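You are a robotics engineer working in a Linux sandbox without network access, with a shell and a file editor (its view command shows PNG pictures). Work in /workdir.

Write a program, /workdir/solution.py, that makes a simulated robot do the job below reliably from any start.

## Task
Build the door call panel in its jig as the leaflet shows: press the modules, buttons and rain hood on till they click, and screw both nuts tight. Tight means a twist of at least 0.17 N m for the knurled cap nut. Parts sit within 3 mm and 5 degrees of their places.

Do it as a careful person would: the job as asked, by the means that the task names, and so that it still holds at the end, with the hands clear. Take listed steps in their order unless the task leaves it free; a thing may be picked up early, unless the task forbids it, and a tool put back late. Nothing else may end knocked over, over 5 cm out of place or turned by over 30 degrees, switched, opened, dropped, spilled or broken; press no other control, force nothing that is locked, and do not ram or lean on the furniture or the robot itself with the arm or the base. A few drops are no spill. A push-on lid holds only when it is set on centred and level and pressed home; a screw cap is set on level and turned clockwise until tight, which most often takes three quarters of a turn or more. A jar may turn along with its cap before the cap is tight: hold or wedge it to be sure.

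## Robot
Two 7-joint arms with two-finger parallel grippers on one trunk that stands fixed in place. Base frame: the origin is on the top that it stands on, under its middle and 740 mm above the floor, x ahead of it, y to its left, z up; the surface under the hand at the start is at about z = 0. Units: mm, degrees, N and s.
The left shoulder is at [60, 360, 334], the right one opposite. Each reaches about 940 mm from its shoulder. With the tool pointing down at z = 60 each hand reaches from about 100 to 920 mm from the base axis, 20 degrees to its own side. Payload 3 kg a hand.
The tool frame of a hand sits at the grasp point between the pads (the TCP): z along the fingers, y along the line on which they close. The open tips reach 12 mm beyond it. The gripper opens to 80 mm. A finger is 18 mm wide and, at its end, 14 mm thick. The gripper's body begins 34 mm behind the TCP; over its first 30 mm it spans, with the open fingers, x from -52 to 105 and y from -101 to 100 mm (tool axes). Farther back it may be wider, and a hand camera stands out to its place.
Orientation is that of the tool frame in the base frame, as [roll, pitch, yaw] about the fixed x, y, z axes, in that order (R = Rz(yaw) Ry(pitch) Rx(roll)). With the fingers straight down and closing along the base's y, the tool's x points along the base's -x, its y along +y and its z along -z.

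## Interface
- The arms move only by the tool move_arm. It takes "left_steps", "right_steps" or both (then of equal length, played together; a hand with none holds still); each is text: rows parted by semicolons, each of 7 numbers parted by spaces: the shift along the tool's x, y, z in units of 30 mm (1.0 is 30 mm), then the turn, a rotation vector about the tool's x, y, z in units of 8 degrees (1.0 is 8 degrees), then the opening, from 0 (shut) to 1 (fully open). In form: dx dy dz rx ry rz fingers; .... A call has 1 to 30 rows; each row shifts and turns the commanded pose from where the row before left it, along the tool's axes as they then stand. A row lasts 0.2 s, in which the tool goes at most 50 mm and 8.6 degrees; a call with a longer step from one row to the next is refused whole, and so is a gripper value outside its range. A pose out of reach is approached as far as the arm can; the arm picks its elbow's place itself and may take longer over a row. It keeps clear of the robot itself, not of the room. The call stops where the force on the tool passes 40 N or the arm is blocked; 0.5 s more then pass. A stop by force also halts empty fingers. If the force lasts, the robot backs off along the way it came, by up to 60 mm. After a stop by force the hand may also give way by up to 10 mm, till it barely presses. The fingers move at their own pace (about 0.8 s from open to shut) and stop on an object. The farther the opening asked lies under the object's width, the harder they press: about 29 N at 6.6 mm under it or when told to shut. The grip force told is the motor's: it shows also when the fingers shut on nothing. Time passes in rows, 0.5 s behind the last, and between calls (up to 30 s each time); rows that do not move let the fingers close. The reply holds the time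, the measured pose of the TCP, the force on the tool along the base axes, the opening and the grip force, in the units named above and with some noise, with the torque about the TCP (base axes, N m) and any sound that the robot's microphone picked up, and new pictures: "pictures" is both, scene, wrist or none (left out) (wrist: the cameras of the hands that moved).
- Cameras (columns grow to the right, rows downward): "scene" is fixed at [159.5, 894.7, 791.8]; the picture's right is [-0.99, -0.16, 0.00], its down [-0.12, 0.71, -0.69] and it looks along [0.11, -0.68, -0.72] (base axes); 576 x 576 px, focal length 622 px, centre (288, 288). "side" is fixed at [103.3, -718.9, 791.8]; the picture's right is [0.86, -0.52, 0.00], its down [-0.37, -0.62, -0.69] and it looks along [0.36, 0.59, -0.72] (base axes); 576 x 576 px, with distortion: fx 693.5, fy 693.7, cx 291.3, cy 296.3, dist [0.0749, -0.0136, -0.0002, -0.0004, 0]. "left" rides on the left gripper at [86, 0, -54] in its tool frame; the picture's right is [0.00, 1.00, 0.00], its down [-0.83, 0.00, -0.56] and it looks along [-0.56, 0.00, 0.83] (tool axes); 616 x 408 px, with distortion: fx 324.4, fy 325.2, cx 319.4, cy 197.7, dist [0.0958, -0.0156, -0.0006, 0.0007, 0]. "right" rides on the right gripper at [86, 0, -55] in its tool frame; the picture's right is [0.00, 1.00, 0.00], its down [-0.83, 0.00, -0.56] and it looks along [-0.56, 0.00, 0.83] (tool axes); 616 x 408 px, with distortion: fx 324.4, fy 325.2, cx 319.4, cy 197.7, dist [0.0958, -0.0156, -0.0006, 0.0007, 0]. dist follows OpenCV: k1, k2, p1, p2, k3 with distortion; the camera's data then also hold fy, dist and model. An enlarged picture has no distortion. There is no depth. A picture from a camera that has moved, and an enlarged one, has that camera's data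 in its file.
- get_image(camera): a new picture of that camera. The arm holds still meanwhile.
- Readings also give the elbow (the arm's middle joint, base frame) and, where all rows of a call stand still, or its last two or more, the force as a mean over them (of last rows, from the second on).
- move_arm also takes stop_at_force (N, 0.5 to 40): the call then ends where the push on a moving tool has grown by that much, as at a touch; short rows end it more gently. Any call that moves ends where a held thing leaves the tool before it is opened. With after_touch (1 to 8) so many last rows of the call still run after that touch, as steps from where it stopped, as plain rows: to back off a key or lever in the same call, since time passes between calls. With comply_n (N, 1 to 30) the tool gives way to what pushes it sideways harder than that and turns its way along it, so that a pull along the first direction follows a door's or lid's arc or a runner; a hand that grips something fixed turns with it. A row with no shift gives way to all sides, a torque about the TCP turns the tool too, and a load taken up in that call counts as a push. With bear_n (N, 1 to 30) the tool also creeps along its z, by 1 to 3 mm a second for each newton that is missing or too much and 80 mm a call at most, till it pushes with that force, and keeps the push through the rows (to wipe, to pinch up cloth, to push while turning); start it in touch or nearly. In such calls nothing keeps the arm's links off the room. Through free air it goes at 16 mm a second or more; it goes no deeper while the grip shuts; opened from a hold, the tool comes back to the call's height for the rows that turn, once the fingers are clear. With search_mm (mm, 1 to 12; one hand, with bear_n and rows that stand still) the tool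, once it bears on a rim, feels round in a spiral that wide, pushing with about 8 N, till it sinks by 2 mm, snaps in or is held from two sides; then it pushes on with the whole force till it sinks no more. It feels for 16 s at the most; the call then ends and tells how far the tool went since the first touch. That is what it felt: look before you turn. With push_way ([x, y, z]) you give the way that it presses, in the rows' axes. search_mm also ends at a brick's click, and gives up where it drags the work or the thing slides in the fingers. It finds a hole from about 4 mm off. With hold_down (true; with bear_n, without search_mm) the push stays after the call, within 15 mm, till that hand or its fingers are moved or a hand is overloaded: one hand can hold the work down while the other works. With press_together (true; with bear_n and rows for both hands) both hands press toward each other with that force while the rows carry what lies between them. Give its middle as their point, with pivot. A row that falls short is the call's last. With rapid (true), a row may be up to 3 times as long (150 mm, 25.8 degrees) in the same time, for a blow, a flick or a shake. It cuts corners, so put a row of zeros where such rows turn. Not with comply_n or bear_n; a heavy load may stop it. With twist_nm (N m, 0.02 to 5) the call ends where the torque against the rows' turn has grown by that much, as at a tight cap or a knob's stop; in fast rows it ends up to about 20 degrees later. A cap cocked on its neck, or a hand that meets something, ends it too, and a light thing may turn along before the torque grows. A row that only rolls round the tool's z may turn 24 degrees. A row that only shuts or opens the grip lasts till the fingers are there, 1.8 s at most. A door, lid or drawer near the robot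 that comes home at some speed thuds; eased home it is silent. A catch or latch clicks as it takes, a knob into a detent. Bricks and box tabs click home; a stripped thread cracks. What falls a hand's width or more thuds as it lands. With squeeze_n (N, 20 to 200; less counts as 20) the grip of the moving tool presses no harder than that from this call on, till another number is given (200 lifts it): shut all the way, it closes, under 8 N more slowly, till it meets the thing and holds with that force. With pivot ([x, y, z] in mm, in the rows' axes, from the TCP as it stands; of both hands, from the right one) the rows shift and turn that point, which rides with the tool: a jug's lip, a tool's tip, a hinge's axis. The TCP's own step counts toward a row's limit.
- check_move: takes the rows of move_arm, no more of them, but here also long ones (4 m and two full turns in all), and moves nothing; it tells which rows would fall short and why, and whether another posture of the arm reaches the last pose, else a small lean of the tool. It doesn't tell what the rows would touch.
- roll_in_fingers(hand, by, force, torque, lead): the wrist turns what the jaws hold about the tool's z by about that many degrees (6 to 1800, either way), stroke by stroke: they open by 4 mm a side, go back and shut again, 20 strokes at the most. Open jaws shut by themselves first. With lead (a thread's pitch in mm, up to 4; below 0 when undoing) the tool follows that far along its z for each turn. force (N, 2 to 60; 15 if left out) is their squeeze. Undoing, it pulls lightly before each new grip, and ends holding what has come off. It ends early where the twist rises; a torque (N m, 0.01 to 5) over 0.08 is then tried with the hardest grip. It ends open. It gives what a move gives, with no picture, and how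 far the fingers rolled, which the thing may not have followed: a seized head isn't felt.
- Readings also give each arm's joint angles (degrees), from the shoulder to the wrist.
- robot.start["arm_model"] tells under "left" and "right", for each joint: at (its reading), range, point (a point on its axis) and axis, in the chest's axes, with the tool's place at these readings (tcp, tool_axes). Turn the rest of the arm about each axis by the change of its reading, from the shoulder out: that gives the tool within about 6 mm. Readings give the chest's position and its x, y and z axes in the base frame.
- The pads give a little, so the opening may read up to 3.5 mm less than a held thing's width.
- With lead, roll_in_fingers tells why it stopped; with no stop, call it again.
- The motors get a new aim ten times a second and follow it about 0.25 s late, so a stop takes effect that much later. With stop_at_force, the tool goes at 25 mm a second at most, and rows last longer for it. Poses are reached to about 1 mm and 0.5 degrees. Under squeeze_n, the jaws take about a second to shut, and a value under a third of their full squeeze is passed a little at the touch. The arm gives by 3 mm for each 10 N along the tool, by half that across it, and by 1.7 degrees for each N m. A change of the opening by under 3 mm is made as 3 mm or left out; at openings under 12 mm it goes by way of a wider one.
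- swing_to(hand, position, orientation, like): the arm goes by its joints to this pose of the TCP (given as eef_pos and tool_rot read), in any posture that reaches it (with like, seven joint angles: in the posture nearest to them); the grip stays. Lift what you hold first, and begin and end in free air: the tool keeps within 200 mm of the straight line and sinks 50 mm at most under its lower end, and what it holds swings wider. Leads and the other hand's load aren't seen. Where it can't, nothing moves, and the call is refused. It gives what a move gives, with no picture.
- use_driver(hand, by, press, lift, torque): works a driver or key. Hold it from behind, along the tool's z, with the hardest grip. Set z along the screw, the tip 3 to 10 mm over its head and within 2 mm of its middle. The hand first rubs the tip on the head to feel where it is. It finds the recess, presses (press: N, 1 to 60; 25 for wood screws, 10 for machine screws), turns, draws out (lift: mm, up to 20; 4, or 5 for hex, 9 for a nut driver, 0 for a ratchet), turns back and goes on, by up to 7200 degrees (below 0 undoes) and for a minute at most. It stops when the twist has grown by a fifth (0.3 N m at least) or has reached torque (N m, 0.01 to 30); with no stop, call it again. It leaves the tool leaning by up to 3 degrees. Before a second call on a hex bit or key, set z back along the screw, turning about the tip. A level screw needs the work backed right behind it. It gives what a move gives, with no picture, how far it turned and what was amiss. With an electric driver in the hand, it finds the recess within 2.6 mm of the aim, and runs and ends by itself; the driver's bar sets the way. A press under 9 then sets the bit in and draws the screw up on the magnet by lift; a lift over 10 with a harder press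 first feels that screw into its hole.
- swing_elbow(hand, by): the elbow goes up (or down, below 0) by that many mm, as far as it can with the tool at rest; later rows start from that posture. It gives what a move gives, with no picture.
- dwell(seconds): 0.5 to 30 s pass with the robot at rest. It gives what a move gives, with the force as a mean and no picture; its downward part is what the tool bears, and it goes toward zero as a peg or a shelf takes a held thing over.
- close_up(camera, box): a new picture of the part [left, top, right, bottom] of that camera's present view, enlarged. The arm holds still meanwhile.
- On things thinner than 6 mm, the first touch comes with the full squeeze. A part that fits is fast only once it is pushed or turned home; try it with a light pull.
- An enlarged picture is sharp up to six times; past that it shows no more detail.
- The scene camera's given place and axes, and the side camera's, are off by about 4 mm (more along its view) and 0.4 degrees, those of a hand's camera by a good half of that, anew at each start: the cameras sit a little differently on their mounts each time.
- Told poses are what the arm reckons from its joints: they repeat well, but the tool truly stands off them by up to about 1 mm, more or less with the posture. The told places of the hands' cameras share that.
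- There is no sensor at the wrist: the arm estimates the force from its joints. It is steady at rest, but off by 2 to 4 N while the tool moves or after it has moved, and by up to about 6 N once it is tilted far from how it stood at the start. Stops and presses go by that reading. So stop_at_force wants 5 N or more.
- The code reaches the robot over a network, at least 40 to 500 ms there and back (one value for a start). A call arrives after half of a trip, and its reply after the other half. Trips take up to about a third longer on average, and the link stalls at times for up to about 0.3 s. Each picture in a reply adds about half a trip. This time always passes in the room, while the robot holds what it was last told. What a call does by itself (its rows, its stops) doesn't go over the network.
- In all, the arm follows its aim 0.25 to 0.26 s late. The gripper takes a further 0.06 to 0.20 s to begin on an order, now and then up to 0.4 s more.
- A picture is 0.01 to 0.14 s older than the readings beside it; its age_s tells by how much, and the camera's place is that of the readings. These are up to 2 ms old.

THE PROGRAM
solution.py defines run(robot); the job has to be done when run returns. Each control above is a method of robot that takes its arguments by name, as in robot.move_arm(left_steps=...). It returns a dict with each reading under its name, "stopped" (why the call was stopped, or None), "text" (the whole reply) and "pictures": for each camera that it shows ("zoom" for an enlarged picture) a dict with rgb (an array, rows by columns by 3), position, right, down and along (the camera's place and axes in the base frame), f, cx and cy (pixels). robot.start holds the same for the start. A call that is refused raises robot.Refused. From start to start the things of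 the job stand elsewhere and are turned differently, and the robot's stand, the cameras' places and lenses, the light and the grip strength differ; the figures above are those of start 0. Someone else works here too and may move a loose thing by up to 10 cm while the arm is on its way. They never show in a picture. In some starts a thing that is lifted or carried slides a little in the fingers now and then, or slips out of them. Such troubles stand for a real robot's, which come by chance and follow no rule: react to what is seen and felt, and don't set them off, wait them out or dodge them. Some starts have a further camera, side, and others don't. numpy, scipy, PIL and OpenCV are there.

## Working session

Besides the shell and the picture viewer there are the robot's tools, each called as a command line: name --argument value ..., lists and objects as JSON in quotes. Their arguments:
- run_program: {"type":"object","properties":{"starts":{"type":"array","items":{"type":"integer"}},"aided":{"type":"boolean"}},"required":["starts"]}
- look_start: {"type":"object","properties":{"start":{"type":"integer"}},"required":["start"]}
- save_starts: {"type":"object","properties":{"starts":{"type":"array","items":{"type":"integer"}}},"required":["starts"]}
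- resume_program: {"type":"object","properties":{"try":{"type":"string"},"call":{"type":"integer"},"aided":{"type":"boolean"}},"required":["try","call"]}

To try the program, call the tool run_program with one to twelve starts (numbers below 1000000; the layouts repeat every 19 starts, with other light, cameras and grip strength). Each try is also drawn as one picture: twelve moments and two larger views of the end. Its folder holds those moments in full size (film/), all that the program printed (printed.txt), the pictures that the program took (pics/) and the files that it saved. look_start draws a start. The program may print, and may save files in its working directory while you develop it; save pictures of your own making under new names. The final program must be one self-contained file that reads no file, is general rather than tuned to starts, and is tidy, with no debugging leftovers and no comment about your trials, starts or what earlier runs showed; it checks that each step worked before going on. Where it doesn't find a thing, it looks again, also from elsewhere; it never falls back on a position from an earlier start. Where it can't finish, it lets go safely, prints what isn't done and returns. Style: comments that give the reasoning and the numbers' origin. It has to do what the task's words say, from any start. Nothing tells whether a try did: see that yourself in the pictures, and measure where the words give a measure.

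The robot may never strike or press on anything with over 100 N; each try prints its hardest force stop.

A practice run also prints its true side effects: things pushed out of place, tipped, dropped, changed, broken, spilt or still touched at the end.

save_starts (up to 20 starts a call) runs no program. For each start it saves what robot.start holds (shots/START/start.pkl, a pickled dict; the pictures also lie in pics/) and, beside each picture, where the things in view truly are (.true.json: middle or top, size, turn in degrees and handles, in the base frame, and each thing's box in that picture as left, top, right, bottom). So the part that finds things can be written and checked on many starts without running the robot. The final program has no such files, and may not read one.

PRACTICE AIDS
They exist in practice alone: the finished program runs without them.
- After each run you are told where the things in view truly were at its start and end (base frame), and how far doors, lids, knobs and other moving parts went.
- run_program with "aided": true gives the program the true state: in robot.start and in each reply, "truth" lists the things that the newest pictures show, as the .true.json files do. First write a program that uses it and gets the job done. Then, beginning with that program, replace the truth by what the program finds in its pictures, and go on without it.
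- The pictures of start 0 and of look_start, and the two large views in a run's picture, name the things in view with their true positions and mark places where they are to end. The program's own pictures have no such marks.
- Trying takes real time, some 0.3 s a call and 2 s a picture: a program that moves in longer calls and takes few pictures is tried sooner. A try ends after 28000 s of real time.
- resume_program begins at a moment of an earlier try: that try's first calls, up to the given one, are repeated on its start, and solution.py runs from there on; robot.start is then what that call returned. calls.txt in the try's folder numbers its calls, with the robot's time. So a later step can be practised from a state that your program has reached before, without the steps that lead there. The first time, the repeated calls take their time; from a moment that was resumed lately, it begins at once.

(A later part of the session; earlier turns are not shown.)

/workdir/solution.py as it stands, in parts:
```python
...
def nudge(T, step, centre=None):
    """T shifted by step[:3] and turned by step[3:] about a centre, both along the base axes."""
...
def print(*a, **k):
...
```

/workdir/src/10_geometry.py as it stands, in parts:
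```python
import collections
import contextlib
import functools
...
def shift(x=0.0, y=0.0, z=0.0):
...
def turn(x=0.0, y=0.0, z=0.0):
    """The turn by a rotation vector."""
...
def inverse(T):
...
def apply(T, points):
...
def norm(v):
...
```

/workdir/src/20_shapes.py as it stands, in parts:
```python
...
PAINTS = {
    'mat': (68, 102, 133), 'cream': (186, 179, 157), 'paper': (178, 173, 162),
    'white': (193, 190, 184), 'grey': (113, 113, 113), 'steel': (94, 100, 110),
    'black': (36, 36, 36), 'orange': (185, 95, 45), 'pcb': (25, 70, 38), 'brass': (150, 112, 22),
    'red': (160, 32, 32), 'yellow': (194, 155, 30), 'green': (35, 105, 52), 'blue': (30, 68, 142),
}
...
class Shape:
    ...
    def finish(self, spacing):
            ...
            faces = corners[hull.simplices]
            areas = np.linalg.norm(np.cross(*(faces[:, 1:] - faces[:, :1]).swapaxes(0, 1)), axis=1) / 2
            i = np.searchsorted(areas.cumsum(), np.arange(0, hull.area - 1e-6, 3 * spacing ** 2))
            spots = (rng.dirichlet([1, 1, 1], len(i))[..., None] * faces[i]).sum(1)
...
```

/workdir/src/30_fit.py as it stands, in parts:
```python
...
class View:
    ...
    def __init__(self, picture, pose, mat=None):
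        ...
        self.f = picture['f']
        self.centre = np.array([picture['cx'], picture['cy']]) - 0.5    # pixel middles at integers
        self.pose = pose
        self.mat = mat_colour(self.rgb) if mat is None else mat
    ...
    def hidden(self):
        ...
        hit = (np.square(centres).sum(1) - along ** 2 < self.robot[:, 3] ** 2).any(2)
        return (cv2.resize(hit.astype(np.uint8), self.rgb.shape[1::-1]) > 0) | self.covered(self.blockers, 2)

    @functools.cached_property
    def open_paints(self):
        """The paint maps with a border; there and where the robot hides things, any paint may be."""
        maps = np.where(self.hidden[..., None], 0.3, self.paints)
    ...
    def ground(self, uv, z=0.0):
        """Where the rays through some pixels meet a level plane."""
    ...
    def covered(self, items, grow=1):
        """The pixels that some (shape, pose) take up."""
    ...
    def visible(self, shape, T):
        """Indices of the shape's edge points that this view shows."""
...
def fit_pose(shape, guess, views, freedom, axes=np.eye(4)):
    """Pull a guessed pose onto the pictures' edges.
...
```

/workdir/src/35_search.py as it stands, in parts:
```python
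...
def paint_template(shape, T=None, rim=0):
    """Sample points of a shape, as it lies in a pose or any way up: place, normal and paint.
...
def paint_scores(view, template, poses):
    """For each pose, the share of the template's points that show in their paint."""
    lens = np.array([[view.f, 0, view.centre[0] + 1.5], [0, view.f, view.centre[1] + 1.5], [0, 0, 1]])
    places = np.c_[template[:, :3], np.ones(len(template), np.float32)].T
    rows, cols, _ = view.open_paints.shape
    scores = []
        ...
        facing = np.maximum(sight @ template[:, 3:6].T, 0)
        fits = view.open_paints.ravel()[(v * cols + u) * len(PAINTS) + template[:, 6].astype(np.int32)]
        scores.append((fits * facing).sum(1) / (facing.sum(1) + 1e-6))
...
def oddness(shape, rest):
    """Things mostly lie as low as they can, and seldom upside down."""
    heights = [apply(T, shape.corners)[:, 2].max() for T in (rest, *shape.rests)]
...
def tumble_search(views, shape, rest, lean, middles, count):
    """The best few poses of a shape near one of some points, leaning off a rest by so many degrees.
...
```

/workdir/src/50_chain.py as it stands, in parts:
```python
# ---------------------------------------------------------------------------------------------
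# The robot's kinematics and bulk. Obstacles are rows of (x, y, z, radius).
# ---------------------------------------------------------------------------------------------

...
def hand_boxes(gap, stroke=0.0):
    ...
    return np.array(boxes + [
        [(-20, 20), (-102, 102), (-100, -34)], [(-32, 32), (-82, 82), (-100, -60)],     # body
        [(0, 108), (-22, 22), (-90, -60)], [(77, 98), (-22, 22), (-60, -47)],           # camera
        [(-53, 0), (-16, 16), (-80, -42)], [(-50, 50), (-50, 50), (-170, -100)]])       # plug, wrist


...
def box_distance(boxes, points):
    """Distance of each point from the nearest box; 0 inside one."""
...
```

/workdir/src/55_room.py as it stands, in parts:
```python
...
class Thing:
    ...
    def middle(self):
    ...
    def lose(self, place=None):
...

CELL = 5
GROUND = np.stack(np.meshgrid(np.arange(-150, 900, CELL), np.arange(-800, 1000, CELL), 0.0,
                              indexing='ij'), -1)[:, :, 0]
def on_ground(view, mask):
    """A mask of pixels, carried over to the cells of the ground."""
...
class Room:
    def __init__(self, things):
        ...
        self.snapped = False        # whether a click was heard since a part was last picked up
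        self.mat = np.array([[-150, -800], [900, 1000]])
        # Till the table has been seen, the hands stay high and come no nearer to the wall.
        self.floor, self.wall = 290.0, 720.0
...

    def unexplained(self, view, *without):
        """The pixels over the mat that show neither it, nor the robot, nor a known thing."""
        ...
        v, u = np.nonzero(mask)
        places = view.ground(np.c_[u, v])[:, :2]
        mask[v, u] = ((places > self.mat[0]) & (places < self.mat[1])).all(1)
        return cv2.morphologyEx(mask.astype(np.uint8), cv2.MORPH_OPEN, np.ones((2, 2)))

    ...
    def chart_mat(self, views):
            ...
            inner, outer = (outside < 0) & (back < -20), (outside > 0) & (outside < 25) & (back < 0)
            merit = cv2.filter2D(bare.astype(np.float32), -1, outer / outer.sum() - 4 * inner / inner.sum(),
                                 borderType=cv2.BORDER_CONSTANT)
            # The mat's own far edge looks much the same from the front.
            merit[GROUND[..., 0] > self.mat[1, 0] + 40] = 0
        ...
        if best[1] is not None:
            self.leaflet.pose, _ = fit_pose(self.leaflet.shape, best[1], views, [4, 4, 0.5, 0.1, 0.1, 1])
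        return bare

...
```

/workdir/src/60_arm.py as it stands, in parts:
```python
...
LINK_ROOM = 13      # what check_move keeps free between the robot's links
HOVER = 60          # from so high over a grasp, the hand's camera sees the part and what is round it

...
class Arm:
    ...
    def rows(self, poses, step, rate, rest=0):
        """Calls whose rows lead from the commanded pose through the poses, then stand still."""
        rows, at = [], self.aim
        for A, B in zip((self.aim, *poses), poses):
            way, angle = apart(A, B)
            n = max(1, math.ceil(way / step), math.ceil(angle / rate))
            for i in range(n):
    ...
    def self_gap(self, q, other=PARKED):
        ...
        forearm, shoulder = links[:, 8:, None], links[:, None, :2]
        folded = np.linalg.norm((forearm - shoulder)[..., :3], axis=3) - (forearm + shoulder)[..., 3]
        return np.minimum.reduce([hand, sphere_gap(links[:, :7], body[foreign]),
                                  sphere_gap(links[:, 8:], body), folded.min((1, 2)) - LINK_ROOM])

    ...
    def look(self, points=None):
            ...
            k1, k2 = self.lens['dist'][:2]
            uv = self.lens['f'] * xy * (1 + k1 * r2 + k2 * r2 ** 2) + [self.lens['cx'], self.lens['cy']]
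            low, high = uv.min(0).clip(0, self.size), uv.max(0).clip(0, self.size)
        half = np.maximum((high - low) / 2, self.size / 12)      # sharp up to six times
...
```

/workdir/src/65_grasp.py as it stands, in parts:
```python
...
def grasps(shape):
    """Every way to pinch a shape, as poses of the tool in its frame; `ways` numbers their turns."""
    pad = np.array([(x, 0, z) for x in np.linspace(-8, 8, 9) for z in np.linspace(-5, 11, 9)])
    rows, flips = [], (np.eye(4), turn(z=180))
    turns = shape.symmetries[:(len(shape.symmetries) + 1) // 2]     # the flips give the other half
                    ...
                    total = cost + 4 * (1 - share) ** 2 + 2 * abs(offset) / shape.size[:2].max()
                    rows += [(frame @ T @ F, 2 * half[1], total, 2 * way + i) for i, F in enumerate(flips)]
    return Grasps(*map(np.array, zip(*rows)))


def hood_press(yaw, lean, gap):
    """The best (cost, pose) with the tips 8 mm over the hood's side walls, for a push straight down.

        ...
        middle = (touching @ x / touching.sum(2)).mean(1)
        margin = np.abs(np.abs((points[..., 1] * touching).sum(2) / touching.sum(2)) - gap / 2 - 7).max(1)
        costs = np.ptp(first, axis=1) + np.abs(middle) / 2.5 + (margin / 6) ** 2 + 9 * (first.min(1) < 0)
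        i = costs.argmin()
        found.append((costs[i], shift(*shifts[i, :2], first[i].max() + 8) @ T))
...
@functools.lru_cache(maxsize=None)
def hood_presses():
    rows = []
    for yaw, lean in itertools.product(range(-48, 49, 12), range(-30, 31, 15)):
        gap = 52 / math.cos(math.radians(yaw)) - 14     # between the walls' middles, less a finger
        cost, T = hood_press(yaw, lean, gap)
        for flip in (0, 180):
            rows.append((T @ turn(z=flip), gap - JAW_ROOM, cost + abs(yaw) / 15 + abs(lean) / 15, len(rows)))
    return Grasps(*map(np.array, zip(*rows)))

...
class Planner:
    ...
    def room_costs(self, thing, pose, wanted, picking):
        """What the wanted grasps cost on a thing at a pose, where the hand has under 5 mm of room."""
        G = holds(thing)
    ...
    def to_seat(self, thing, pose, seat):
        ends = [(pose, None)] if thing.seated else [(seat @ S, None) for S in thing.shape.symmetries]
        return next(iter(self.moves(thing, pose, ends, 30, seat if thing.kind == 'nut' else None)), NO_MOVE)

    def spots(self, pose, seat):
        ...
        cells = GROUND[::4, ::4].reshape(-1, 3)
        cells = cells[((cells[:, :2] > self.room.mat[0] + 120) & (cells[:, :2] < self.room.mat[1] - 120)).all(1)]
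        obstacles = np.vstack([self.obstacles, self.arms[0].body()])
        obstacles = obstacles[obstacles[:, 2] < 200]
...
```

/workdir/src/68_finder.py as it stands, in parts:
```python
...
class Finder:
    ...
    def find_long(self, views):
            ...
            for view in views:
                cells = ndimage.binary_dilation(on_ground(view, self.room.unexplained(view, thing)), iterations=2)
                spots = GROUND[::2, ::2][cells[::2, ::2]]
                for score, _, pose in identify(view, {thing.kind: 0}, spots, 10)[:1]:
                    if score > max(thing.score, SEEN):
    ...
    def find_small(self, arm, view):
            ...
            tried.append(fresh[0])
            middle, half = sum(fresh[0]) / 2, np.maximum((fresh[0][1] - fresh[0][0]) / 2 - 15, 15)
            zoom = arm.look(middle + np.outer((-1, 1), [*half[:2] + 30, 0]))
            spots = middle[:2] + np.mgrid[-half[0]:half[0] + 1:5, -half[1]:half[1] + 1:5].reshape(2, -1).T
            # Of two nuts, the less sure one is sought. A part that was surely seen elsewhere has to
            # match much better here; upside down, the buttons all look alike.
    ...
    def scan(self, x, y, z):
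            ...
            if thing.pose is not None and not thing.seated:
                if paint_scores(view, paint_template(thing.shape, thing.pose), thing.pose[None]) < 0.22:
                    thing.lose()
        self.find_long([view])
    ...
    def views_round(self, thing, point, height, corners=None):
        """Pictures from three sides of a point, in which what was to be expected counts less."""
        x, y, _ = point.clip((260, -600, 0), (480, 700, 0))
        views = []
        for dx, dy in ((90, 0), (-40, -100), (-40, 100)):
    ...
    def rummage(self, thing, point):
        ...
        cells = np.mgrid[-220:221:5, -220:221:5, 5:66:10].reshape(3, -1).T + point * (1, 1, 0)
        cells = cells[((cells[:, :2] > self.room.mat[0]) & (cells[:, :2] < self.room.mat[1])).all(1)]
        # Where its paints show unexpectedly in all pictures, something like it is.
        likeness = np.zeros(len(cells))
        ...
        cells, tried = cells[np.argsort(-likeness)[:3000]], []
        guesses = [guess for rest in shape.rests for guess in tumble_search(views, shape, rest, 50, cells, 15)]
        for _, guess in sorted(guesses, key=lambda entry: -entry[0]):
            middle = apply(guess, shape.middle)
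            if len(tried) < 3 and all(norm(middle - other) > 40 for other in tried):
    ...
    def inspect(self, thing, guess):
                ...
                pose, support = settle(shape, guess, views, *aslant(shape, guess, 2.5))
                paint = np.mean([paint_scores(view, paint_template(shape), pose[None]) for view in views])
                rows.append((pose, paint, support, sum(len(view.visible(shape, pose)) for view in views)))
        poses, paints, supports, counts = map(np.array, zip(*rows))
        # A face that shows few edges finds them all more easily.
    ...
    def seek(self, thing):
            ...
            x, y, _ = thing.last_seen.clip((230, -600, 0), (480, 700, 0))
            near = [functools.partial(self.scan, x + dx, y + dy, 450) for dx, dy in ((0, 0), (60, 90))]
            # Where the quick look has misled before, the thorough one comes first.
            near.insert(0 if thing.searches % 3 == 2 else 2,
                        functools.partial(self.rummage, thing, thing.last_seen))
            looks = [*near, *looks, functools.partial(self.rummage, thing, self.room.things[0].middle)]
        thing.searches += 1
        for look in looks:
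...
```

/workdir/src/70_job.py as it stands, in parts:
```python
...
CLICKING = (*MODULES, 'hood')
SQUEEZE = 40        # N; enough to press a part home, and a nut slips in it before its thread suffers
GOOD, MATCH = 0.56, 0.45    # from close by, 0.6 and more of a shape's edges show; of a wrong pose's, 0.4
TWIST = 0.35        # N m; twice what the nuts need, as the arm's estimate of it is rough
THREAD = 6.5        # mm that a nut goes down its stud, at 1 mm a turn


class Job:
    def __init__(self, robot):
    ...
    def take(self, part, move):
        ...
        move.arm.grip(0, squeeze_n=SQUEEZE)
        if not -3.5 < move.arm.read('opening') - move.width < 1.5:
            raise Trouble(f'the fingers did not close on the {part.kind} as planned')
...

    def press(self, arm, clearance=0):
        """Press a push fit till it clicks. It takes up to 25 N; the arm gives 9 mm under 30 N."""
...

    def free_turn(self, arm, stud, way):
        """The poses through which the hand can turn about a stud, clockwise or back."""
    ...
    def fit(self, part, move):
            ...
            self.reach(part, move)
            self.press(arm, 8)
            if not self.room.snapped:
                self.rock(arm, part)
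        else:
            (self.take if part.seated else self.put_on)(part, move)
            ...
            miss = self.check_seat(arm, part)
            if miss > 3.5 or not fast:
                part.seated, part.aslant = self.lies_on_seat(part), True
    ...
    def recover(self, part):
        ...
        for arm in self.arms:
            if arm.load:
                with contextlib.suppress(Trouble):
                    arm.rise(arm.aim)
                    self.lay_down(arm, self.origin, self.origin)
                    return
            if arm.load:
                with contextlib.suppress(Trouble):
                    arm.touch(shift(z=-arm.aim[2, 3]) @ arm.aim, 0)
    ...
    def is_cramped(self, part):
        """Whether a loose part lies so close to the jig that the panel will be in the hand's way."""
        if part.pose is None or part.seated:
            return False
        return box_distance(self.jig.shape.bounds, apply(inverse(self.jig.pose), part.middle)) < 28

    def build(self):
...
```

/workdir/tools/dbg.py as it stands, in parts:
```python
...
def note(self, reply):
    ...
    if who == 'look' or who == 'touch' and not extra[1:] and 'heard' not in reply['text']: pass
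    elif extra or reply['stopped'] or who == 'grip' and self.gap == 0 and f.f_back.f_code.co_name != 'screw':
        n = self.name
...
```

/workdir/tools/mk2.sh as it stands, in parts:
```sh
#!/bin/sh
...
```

```bash
cd /workdir/tools && cp -r ../src /tmp/src_048 && cat > /tmp/e.py <<'E'
from sub import *
sub('src/10_geometry.py',
('import collections\n','''"""Build the door call panel in its jig.

Only the hands' cameras are used: they come close enough to place a part to half a millimetre.
Each thing is known as a few coloured solids. It is found by its paints, and then measured by
pulling its edges onto those of an enlarged picture: on the table, in the fingers and on its seat.

One arm works while the other stands back. A planner picks the arm and the grasp; where no single
grasp will do, as for the buttons that lie on their sides, the part is laid down on the way.
A push fit counts as done when its click is heard, a nut when its torque stops the hand, and any
other part when it is seen on its seat. Whatever goes otherwise raises Trouble: the part is then
put down or sought anew, and a fresh plan is made that avoids what failed.
"""

import collections
'''))
sub('src/20_shapes.py',
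('''            areas = np.linalg.norm(np.cross(*(faces[:, 1:] - faces[:, :1]).swapaxes(0, 1)), axis=1) / 2
''','''            sides = faces[:, 1:] - faces[:, :1]
            areas = np.linalg.norm(np.cross(sides[:, 0], sides[:, 1]), axis=1) / 2
'''))
sub('src/30_fit.py',
('''        return (cv2.resize(hit.astype(np.uint8), self.rgb.shape[1::-1]) > 0) | self.covered(self.blockers, 2)
''','''        robot = cv2.resize(hit.astype(np.uint8), self.rgb.shape[1::-1]) > 0
        return robot | self.covered(self.blockers, 2)
'''),
('''"""The paint maps with a border; there and where the robot hides things, any paint may be."""''',
 '''"""The paint maps with a border; there and behind the robot, any paint may be."""'''),
('''        self.centre = np.array([picture['cx'], picture['cy']]) - 0.5    # pixel middles at integers
''','''        self.centre = np.array([picture['cx'], picture['cy']]) - 0.5    # pixel middles at integers
'''),
)
sub('src/35_search.py',
('''    lens = np.array([[view.f, 0, view.centre[0] + 1.5], [0, view.f, view.centre[1] + 1.5], [0, 0, 1]])
    places = np.c_[template[:, :3], np.ones(len(template), np.float32)].T
''','''    cx, cy = view.centre + 1.5      # one for the maps' border, and a half for rounding
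    lens = np.array([[view.f, 0, cx], [0, view.f, cy], [0, 0, 1]])
    places = np.c_[template[:, :3], np.ones(len(template), np.float32)].T
    paints = template[:, 6].astype(np.int32)
'''),
('''* len(PAINTS) + template[:, 6].astype(np.int32)]''','''* len(PAINTS) + paints]'''),
('''    """Things mostly lie as low as they can, and seldom upside down."""''',
 '''    """A handicap for a match: things mostly lie as low as they can, and seldom upside down."""'''),
)
sub('src/50_chain.py',
('''        [(-20, 20), (-102, 102), (-100, -34)], [(-32, 32), (-82, 82), (-100, -60)],     # body
        [(0, 108), (-22, 22), (-90, -60)], [(77, 98), (-22, 22), (-60, -47)],           # camera
        [(-53, 0), (-16, 16), (-80, -42)], [(-50, 50), (-50, 50), (-170, -100)]])       # plug, wrist
''','''        [(-20, 20), (-102, 102), (-100, -34)], [(-32, 32), (-82, 82), (-100, -60)],   # body
        [(0, 108), (-22, 22), (-90, -60)], [(77, 98), (-22, 22), (-60, -47)],         # camera
        [(-53, 0), (-16, 16), (-80, -42)], [(-50, 50), (-50, 50), (-170, -100)]])     # plug, wrist
'''),
('''# The robot's kinematics and bulk. Obstacles are rows of (x, y, z, radius).
''','''# The robot's kinematics and bulk. Obstacles are rows of (x, y, z, radius). Sizes that the robot's
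# data sheet lacks are measured in the pictures of its own cameras.
'''),
)
sub('src/55_room.py',
('''            merit = cv2.filter2D(bare.astype(np.float32), -1, outer / outer.sum() - 4 * inner / inner.sum(),
                                 borderType=cv2.BORDER_CONSTANT)
''','''            foot = outer / outer.sum() - 4 * inner / inner.sum()
            merit = cv2.filter2D(bare.astype(np.float32), -1, foot, borderType=cv2.BORDER_CONSTANT)
'''),
('''            self.leaflet.pose, _ = fit_pose(self.leaflet.shape, best[1], views, [4, 4, 0.5, 0.1, 0.1, 1])
''','''            freedom = [4, 4, 0.5, 0.1, 0.1, 1]
            self.leaflet.pose, _ = fit_pose(self.leaflet.shape, best[1], views, freedom)
'''),
('''    def unexplained(self, view, *without):''','''    def on_mat(self, points, margin=0):
        places = points[:, :2]
        return ((places > self.mat[0] + margin) & (places < self.mat[1] - margin)).all(1)

    def unexplained(self, view, *without):'''),
('''        places = view.ground(np.c_[u, v])[:, :2]
        mask[v, u] = ((places > self.mat[0]) & (places < self.mat[1])).all(1)
''','''        mask[v, u] = self.on_mat(view.ground(np.c_[u, v]))
'''),
('''CELL = 5
''','''# The ground as a grid of points, as far as the arms reach and their cameras see.
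CELL = 5
'''),
('''        self.mat = np.array([[-150, -800], [900, 1000]])
''','''        self.mat = np.array([[-150, -800], [900, 1000]])        # its near right and far left corner
'''),
)
sub('src/60_arm.py',
('''HOVER = 60          # from so high over a grasp, the hand's camera sees the part and what is round it''',
 '''HOVER = 60          # from so high over a grasp, the hand's camera sees the part and all round it'''),
('''        folded = np.linalg.norm((forearm - shoulder)[..., :3], axis=3) - (forearm + shoulder)[..., 3]
''','''        folded = np.linalg.norm((forearm - shoulder)[..., :3], axis=3)
        folded -= forearm[..., 3] + shoulder[..., 3]
'''),
('''            uv = self.lens['f'] * xy * (1 + k1 * r2 + k2 * r2 ** 2) + [self.lens['cx'], self.lens['cy']]
''','''            xy *= 1 + k1 * r2 + k2 * r2 ** 2
            uv = self.lens['f'] * xy + [self.lens['cx'], self.lens['cy']]
'''),
('''        """Calls whose rows lead from the commanded pose through the poses, then stand still."""
''','''        """Calls whose rows lead from the commanded pose through the poses, then stand still.

        A row goes `step` mm and `rate` degrees at most; the robot allows 50 and 8.6.
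        """
'''),
)
sub('src/65_grasp.py',
('''                    rows += [(frame @ T @ F, 2 * half[1], total, 2 * way + i) for i, F in enumerate(flips)]
''','''                    rows += [(frame @ T @ F, 2 * half[1], total, 2 * way + i)
                             for i, F in enumerate(flips)]
'''),
('''    """The best (cost, pose) with the tips 8 mm over the hood's side walls, for a push straight down.''',
 '''    """The best (cost, pose) with the tips 8 mm over the hood's side walls, to push straight down.'''),
('''        margin = np.abs(np.abs((points[..., 1] * touching).sum(2) / touching.sum(2)) - gap / 2 - 7).max(1)
        costs = np.ptp(first, axis=1) + np.abs(middle) / 2.5 + (margin / 6) ** 2 + 9 * (first.min(1) < 0)
''','''        # A wall should meet its 14 mm thick finger in the middle, or the finger slips off.
        across = np.abs((points[..., 1] * touching).sum(2) / touching.sum(2))
        costs = np.ptp(first, axis=1) + np.abs(middle) / 2.5 + 9 * (first.min(1) < 0)
        costs += (np.abs(across - gap / 2 - 7).max(1) / 6) ** 2
'''),
('''        for flip in (0, 180):
            rows.append((T @ turn(z=flip), gap - JAW_ROOM, cost + abs(yaw) / 15 + abs(lean) / 15, len(rows)))
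''','''        cost += (abs(yaw) + abs(lean)) / 15
        for flip in (0, 180):
            rows.append((T @ turn(z=flip), gap - JAW_ROOM, cost, len(rows)))
'''),
('''def hood_presses():
''','''def hood_presses():
    """As grasps, for a hood on its seat: an arm's base may leave no room for a square approach."""
'''),
('''"""What the wanted grasps cost on a thing at a pose, where the hand has under 5 mm of room."""''',
 '''"""What the wanted grasps cost on a thing at a pose, if the hand has under 5 mm of room."""'''),
('''        ends = [(pose, None)] if thing.seated else [(seat @ S, None) for S in thing.shape.symmetries]
        return next(iter(self.moves(thing, pose, ends, 30, seat if thing.kind == 'nut' else None)), NO_MOVE)
''','''        """The best move right onto the seat; it has to push there, so the hand leans less."""
        targets = [pose] if thing.seated else [seat @ S for S in thing.shape.symmetries]
        stud = seat if thing.kind == 'nut' else None
        moves = self.moves(thing, pose, [(T, None) for T in targets], 30, stud)
        return moves[0] if moves else NO_MOVE
'''),
('''        cells = cells[((cells[:, :2] > self.room.mat[0] + 120) & (cells[:, :2] < self.room.mat[1] - 120)).all(1)]
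''','''        cells = cells[self.room.on_mat(cells, 120)]
'''),
('''    pad = np.array([(x, 0, z) for x in np.linspace(-8, 8, 9) for z in np.linspace(-5, 11, 9)])
''','''    # A pad is 18 mm square and ends at the fingertip.
    pad = np.array([(x, 0, z) for x in np.linspace(-8, 8, 9) for z in np.linspace(-5, 11, 9)])
'''),
)
sub('src/68_finder.py',
('''                cells = ndimage.binary_dilation(on_ground(view, self.room.unexplained(view, thing)), iterations=2)
                spots = GROUND[::2, ::2][cells[::2, ::2]]
''','''                cells = on_ground(view, self.room.unexplained(view, thing))
                spots = GROUND[::2, ::2][ndimage.binary_dilation(cells, iterations=2)[::2, ::2]]
'''),
('''            middle, half = sum(fresh[0]) / 2, np.maximum((fresh[0][1] - fresh[0][0]) / 2 - 15, 15)
            zoom = arm.look(middle + np.outer((-1, 1), [*half[:2] + 30, 0]))
            spots = middle[:2] + np.mgrid[-half[0]:half[0] + 1:5, -half[1]:half[1] + 1:5].reshape(2, -1).T
''','''            low, high = fresh[0]
            middle, (dx, dy, _) = (low + high) / 2, np.maximum((high - low) / 2 - 15, 15)
            zoom = arm.look(middle + np.outer((-1, 1), [dx + 30, dy + 30, 0]))
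            spots = middle[:2] + np.mgrid[-dx:dx + 1:5, -dy:dy + 1:5].reshape(2, -1).T
'''),
('''                if paint_scores(view, paint_template(thing.shape, thing.pose), thing.pose[None]) < 0.22:
''','''                # Out of sight a thing scores 0.3, so it is kept; the bare mat scores next to 0.
                if paint_scores(view, paint_template(*thing.item), thing.pose[None]) < 0.22:
'''),
('''        cells = cells[((cells[:, :2] > self.room.mat[0]) & (cells[:, :2] < self.room.mat[1])).all(1)]
''','''        cells = cells[self.room.on_mat(cells)]
'''),
('''        guesses = [guess for rest in shape.rests for guess in tumble_search(views, shape, rest, 50, cells, 15)]
''','''        guesses = [guess for rest in shape.rests
                   for guess in tumble_search(views, shape, rest, 50, cells, 15)]
'''),
('''        rows = []
        for rest, lean in itertools.product(shape.rests, (5, 20, 50)):''','''        rows, template = [], paint_template(shape)
        for rest, lean in itertools.product(shape.rests, (5, 20, 50)):'''),
('''                paint = np.mean([paint_scores(view, paint_template(shape), pose[None]) for view in views])
                rows.append((pose, paint, support, sum(len(view.visible(shape, pose)) for view in views)))
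''','''                paint = np.mean([paint_scores(view, template, pose[None]) for view in views])
                count = sum(len(view.visible(shape, pose)) for view in views)
                rows.append((pose, paint, support, count))
'''),
('''            near = [functools.partial(self.scan, x + dx, y + dy, 450) for dx, dy in ((0, 0), (60, 90))]
''','''            near = [functools.partial(self.scan, *at, 450) for at in ((x, y), (x + 60, y + 90))]
'''),
('''            looks = [*near, *looks, functools.partial(self.rummage, thing, self.room.things[0].middle)]
''','''            jig = self.room.things[0]
            looks = [*near, *looks, functools.partial(self.rummage, thing, jig.middle)]
'''),
('''        x, y, _ = point.clip((260, -600, 0), (480, 700, 0))
''','''        x, y, _ = point.clip((260, -600, 0), (480, 700, 0))     # between the bases and the leaflet
'''),
)
sub('src/70_job.py',
('''SQUEEZE = 40        # N; enough to press a part home, and a nut slips in it before its thread suffers
GOOD, MATCH = 0.56, 0.45    # from close by, 0.6 and more of a shape's edges show; of a wrong pose's, 0.4
''','''SQUEEZE = 40        # N; enough to press a part home, yet a nut slips before its thread suffers
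'''),
('''THREAD = 6.5        # mm that a nut goes down its stud, at 1 mm a turn
''','''THREAD = 6.5        # mm that a nut goes down its stud, at 1 mm a turn
# From close by, 0.6 and more of a shape's edges are found in its true pose, and 0.4 in a wrong one.
GOOD, MATCH = 0.56, 0.45
'''),
('''"""Whether a loose part lies so close to the jig that the panel will be in the hand's way."""''',
 '''"""Whether a loose part lies so near the jig that the panel will be in the hand's way."""'''),
('''        return box_distance(self.jig.shape.bounds, apply(inverse(self.jig.pose), part.middle)) < 28
''','''        # Half a module, and a finger beside it.
        return box_distance(self.jig.shape.bounds, apply(inverse(self.jig.pose), part.middle)) < 28
'''),
('''            if arm.load:
                with contextlib.suppress(Trouble):
                    arm.touch(shift(z=-arm.aim[2, 3]) @ arm.aim, 0)
                part.lose(arm.aim[:3, 3])
            if arm.aim[2, 3] < 90:
                arm.let_go()
''','''            if arm.load:        # it cannot go back, so it is set down right here
                with contextlib.suppress(Trouble):
                    arm.touch(shift(z=-arm.aim[2, 3]) @ arm.aim, 0)
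                part.lose(arm.aim[:3, 3])
            if arm.load or arm.aim[2, 3] < 90:      # the finished panel stands 70 mm high
                arm.let_go()
'''),
('''        if not -3.5 < move.arm.read('opening') - move.width < 1.5:''',
 '''        # The pads give, so the opening may read up to 3.5 mm short.
        if not -3.5 < move.arm.read('opening') - move.width < 1.5:'''),
('''            if miss > 3.5 or not fast:''','''            if miss > 3.5 or not fast:      # 3 mm are allowed, and the camera is good to half a mm'''),
)
E
python3 - < /tmp/e.py; cd ..; awk 'length>100 {print FILENAME":"FNR": "$0}' src/*.py; tools/mk2.sh && python3 - <<'E'
import ast,builtins,re
s=open('/workdir/solution.py').read(); t=ast.parse(s)
names=set(n.id for n in ast.walk(t) if isinstance(n,ast.Name) and isinstance(n.ctx,ast.Load))|set(n.attr for n in ast.walk(t) if isinstance(n,ast.Attribute) and isinstance(n.ctx,ast.Load))
defs=[n.name for n in ast.walk(t) if isinstance(n,(ast.FunctionDef,ast.ClassDef))]+[n.id for n in ast.walk(t) if isinstance(n,ast.Name) and isinstance(n.ctx,ast.Store)]+[n.attr for n in ast.walk(t) if isinstance(n,ast.Attribute) and isinstance(n.ctx,ast.Store)]
print('unused:',sorted(set(d for d in defs if d not in names)))
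print(len(s.splitlines()))
E
```

```text
unused: ['_', '__init__', 'run']
2260
```

```bash
cd /workdir/tools && cat > /tmp/e.py <<'E'
from sub import *
sub('src/68_finder.py',
('''            jig = self.room.things[0]
            looks = [*near, *looks, functools.partial(self.rummage, thing, jig.middle)]
''','''            looks = near + looks
        jig = self.room.things[0]
        if jig.seated:
            looks.append(functools.partial(self.rummage, thing, jig.middle))
'''))
E
python3 - < /tmp/e.py; cd ..; tools/mk2.sh tools/dbg.py; cd tools; OMP_NUM_THREADS=1 timeout 500 python3 dry.py 048_start4044 1425 2>&1 | tail -5; cat dry.py | head -40; cd ..; tools/mk2.sh tools/dbg.py
```

```text
4044 T6 sw9 hoo r 5.6 w55 l-20/-20
"""Dry run of planning and routes on a kinematic stand-in: dry.py N.. | dry.py RUN CALL"""
import sys,time,pickle
from truthfit import *
np.set_printoptions(precision=1, suppress=True, linewidth=200)
class Fake:
    class Refused(Exception): pass
    def __init__(s,n):
        s.start=pickle.load(open('/workdir/shots/%d/start.pkl'%(n%19),'rb')); s.r={k:v for k,v in s.start.items() if k not in('pictures',)}; s.r['stopped']=None; s.r['text']=''; s.swings=0
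    def put(s,a,q):
        T=a.chain.forward(q)[0][0]; n=a.name; s.r=dict(s.r)
        s.r[n+'_joint angles']=list(np.ravel(q)); s.r[n+'_eef_pos']=T[:3,3]; s.r[n+'_tool_rot']=Rotation.from_matrix(T[:3,:3]).as_euler('xyz',degrees=True); return s.r
    def swing_to(s,hand,position,orientation,like):
        s.swings+=1; a=s.arms[hand]; T=shift(*position); T[:3,:3]=Rotation.from_euler('xyz',orientation,degrees=True).as_matrix(); return s.put(a,a.chain.solve(T[None],np.array(like),free=True)[0])
    def check_move(s,**k): return {'text':''}
    def move_arm(s,**k):
        n='left' if 'left_steps' in k else 'right'; a=s.arms[n]; q=np.array(s.r[n+'_joint angles']); T=a.chain.forward(q)[0][0]
        for row in k[n+'_steps'].split(';'):
            v=np.array(row.split(),float); T=T@shift(*v[:3]*30)@turn(*v[3:6]*8); q,ok=a.chain.solve(T[None],q,free=True)
        s.put(a,q); s.r[n+'_opening']=max(v[6]*80,getattr(s,'width',0)); return s.r
def make(n):
    r=Fake(n); job=Job(r); r.arms={a.name:a for a in job.arms}; room=job.room
    room.floor=45; room.wall=780-50*(n%19 in (13,15)); room.mat=np.array([[-45,-650],[room.wall-35,850]])
    for k,T in true_poses(n):
        t=room.leaflet if k=='leaflet' else next(t for t in room.things if t.kind==k and t.pose is None)
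        t.pose=T
    job.jig.seated=True
    for a in job.arms: a.reply=r.put(a,PARKED); a.aim=a.pose
    for a in job.arms: a.reply=r.r
    return r,job
def restore(job,st):
    r=job.room
    for t,d in zip((*r.things,r.leaflet),st['things']): vars(t).update(d)
    vars(r).update(st['room'])
def lean(T): return round(math.copysign(math.degrees(math.acos(min(1,-T[2,2]))),T[2,0]))
def step(r,job,t,m):
    a=m.arm; r.width=0; a.grip(m.width+JAW_ROOM); stage='seat'
    try:
        if m.result is None: job.approach(a,m.target@m.grasp)
        stage='pick'; job.approach(a,t.pose@m.grasp); a.move(t.pose@m.grasp); r.width=m.width; a.grip(0)
        old=t.pose; a.load=Load(t,m.grasp,m.width); t.pose=None; a.rise(a.aim); stage='carry'
```

```bash
cd /workdir/tools && cat > /tmp/e.py <<'E'
from sub import *
between('src/70_job.py','    def press(self, arm, clearance=0):','    def free_turn(','''    def press(self, arm):
        """Press a held part till it clicks. It takes up to 25 N; the arm gives 9 mm under 30 N."""
        arm.move(shift(z=-16) @ arm.aim, step=1.5, stop_at_force=30)

    def press_hood(self, arm, hood):
        """Press with a fingertip on each side wall; no more than it takes, lest they slip off."""
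        for _ in range(12):
            if not self.room.snapped and arm.read('contact_force')[2] < 27:
                arm.move(shift(z=-2) @ arm.aim, step=1)     # about 7 N more
        # Rocked from finger to finger, it is at some point pressed by both alike.
        axis, top = np.cross(arm.aim[:3, 1], (0, 0, 1)), hood.middle + (0, 0, 12)
        for angle in (1, 3, 5):
            if not self.room.snapped:
                poses = [nudge(arm.aim, np.r_[0, 0, 0, a * axis], top) for a in (-angle, angle, 0)]
                if arm.move(*poses, rate=0.6, bear_n=30, push_way=list(-arm.aim[2, :3])):
                    return

''')
sub('src/70_job.py',
('''            self.press(arm, 8)
            if not self.room.snapped:
                self.rock(arm, part)
''','''            self.press_hood(arm, part)
'''))
E
python3 - < /tmp/e.py; cd ..; sed -i "s/elif extra or reply\['stopped'\] or who == 'grip'/elif extra or reply['stopped'] or who == 'press_hood' or who == 'grip'/" tools/dbg.py; tools/mk2.sh tools/dbg.py;  python3 -c "import ast;ast.parse(open('solution.py').read())"; awk 'length>100 {print FILENAME":"FNR": "$0}' src/*.py
```

```text
(no output)
```

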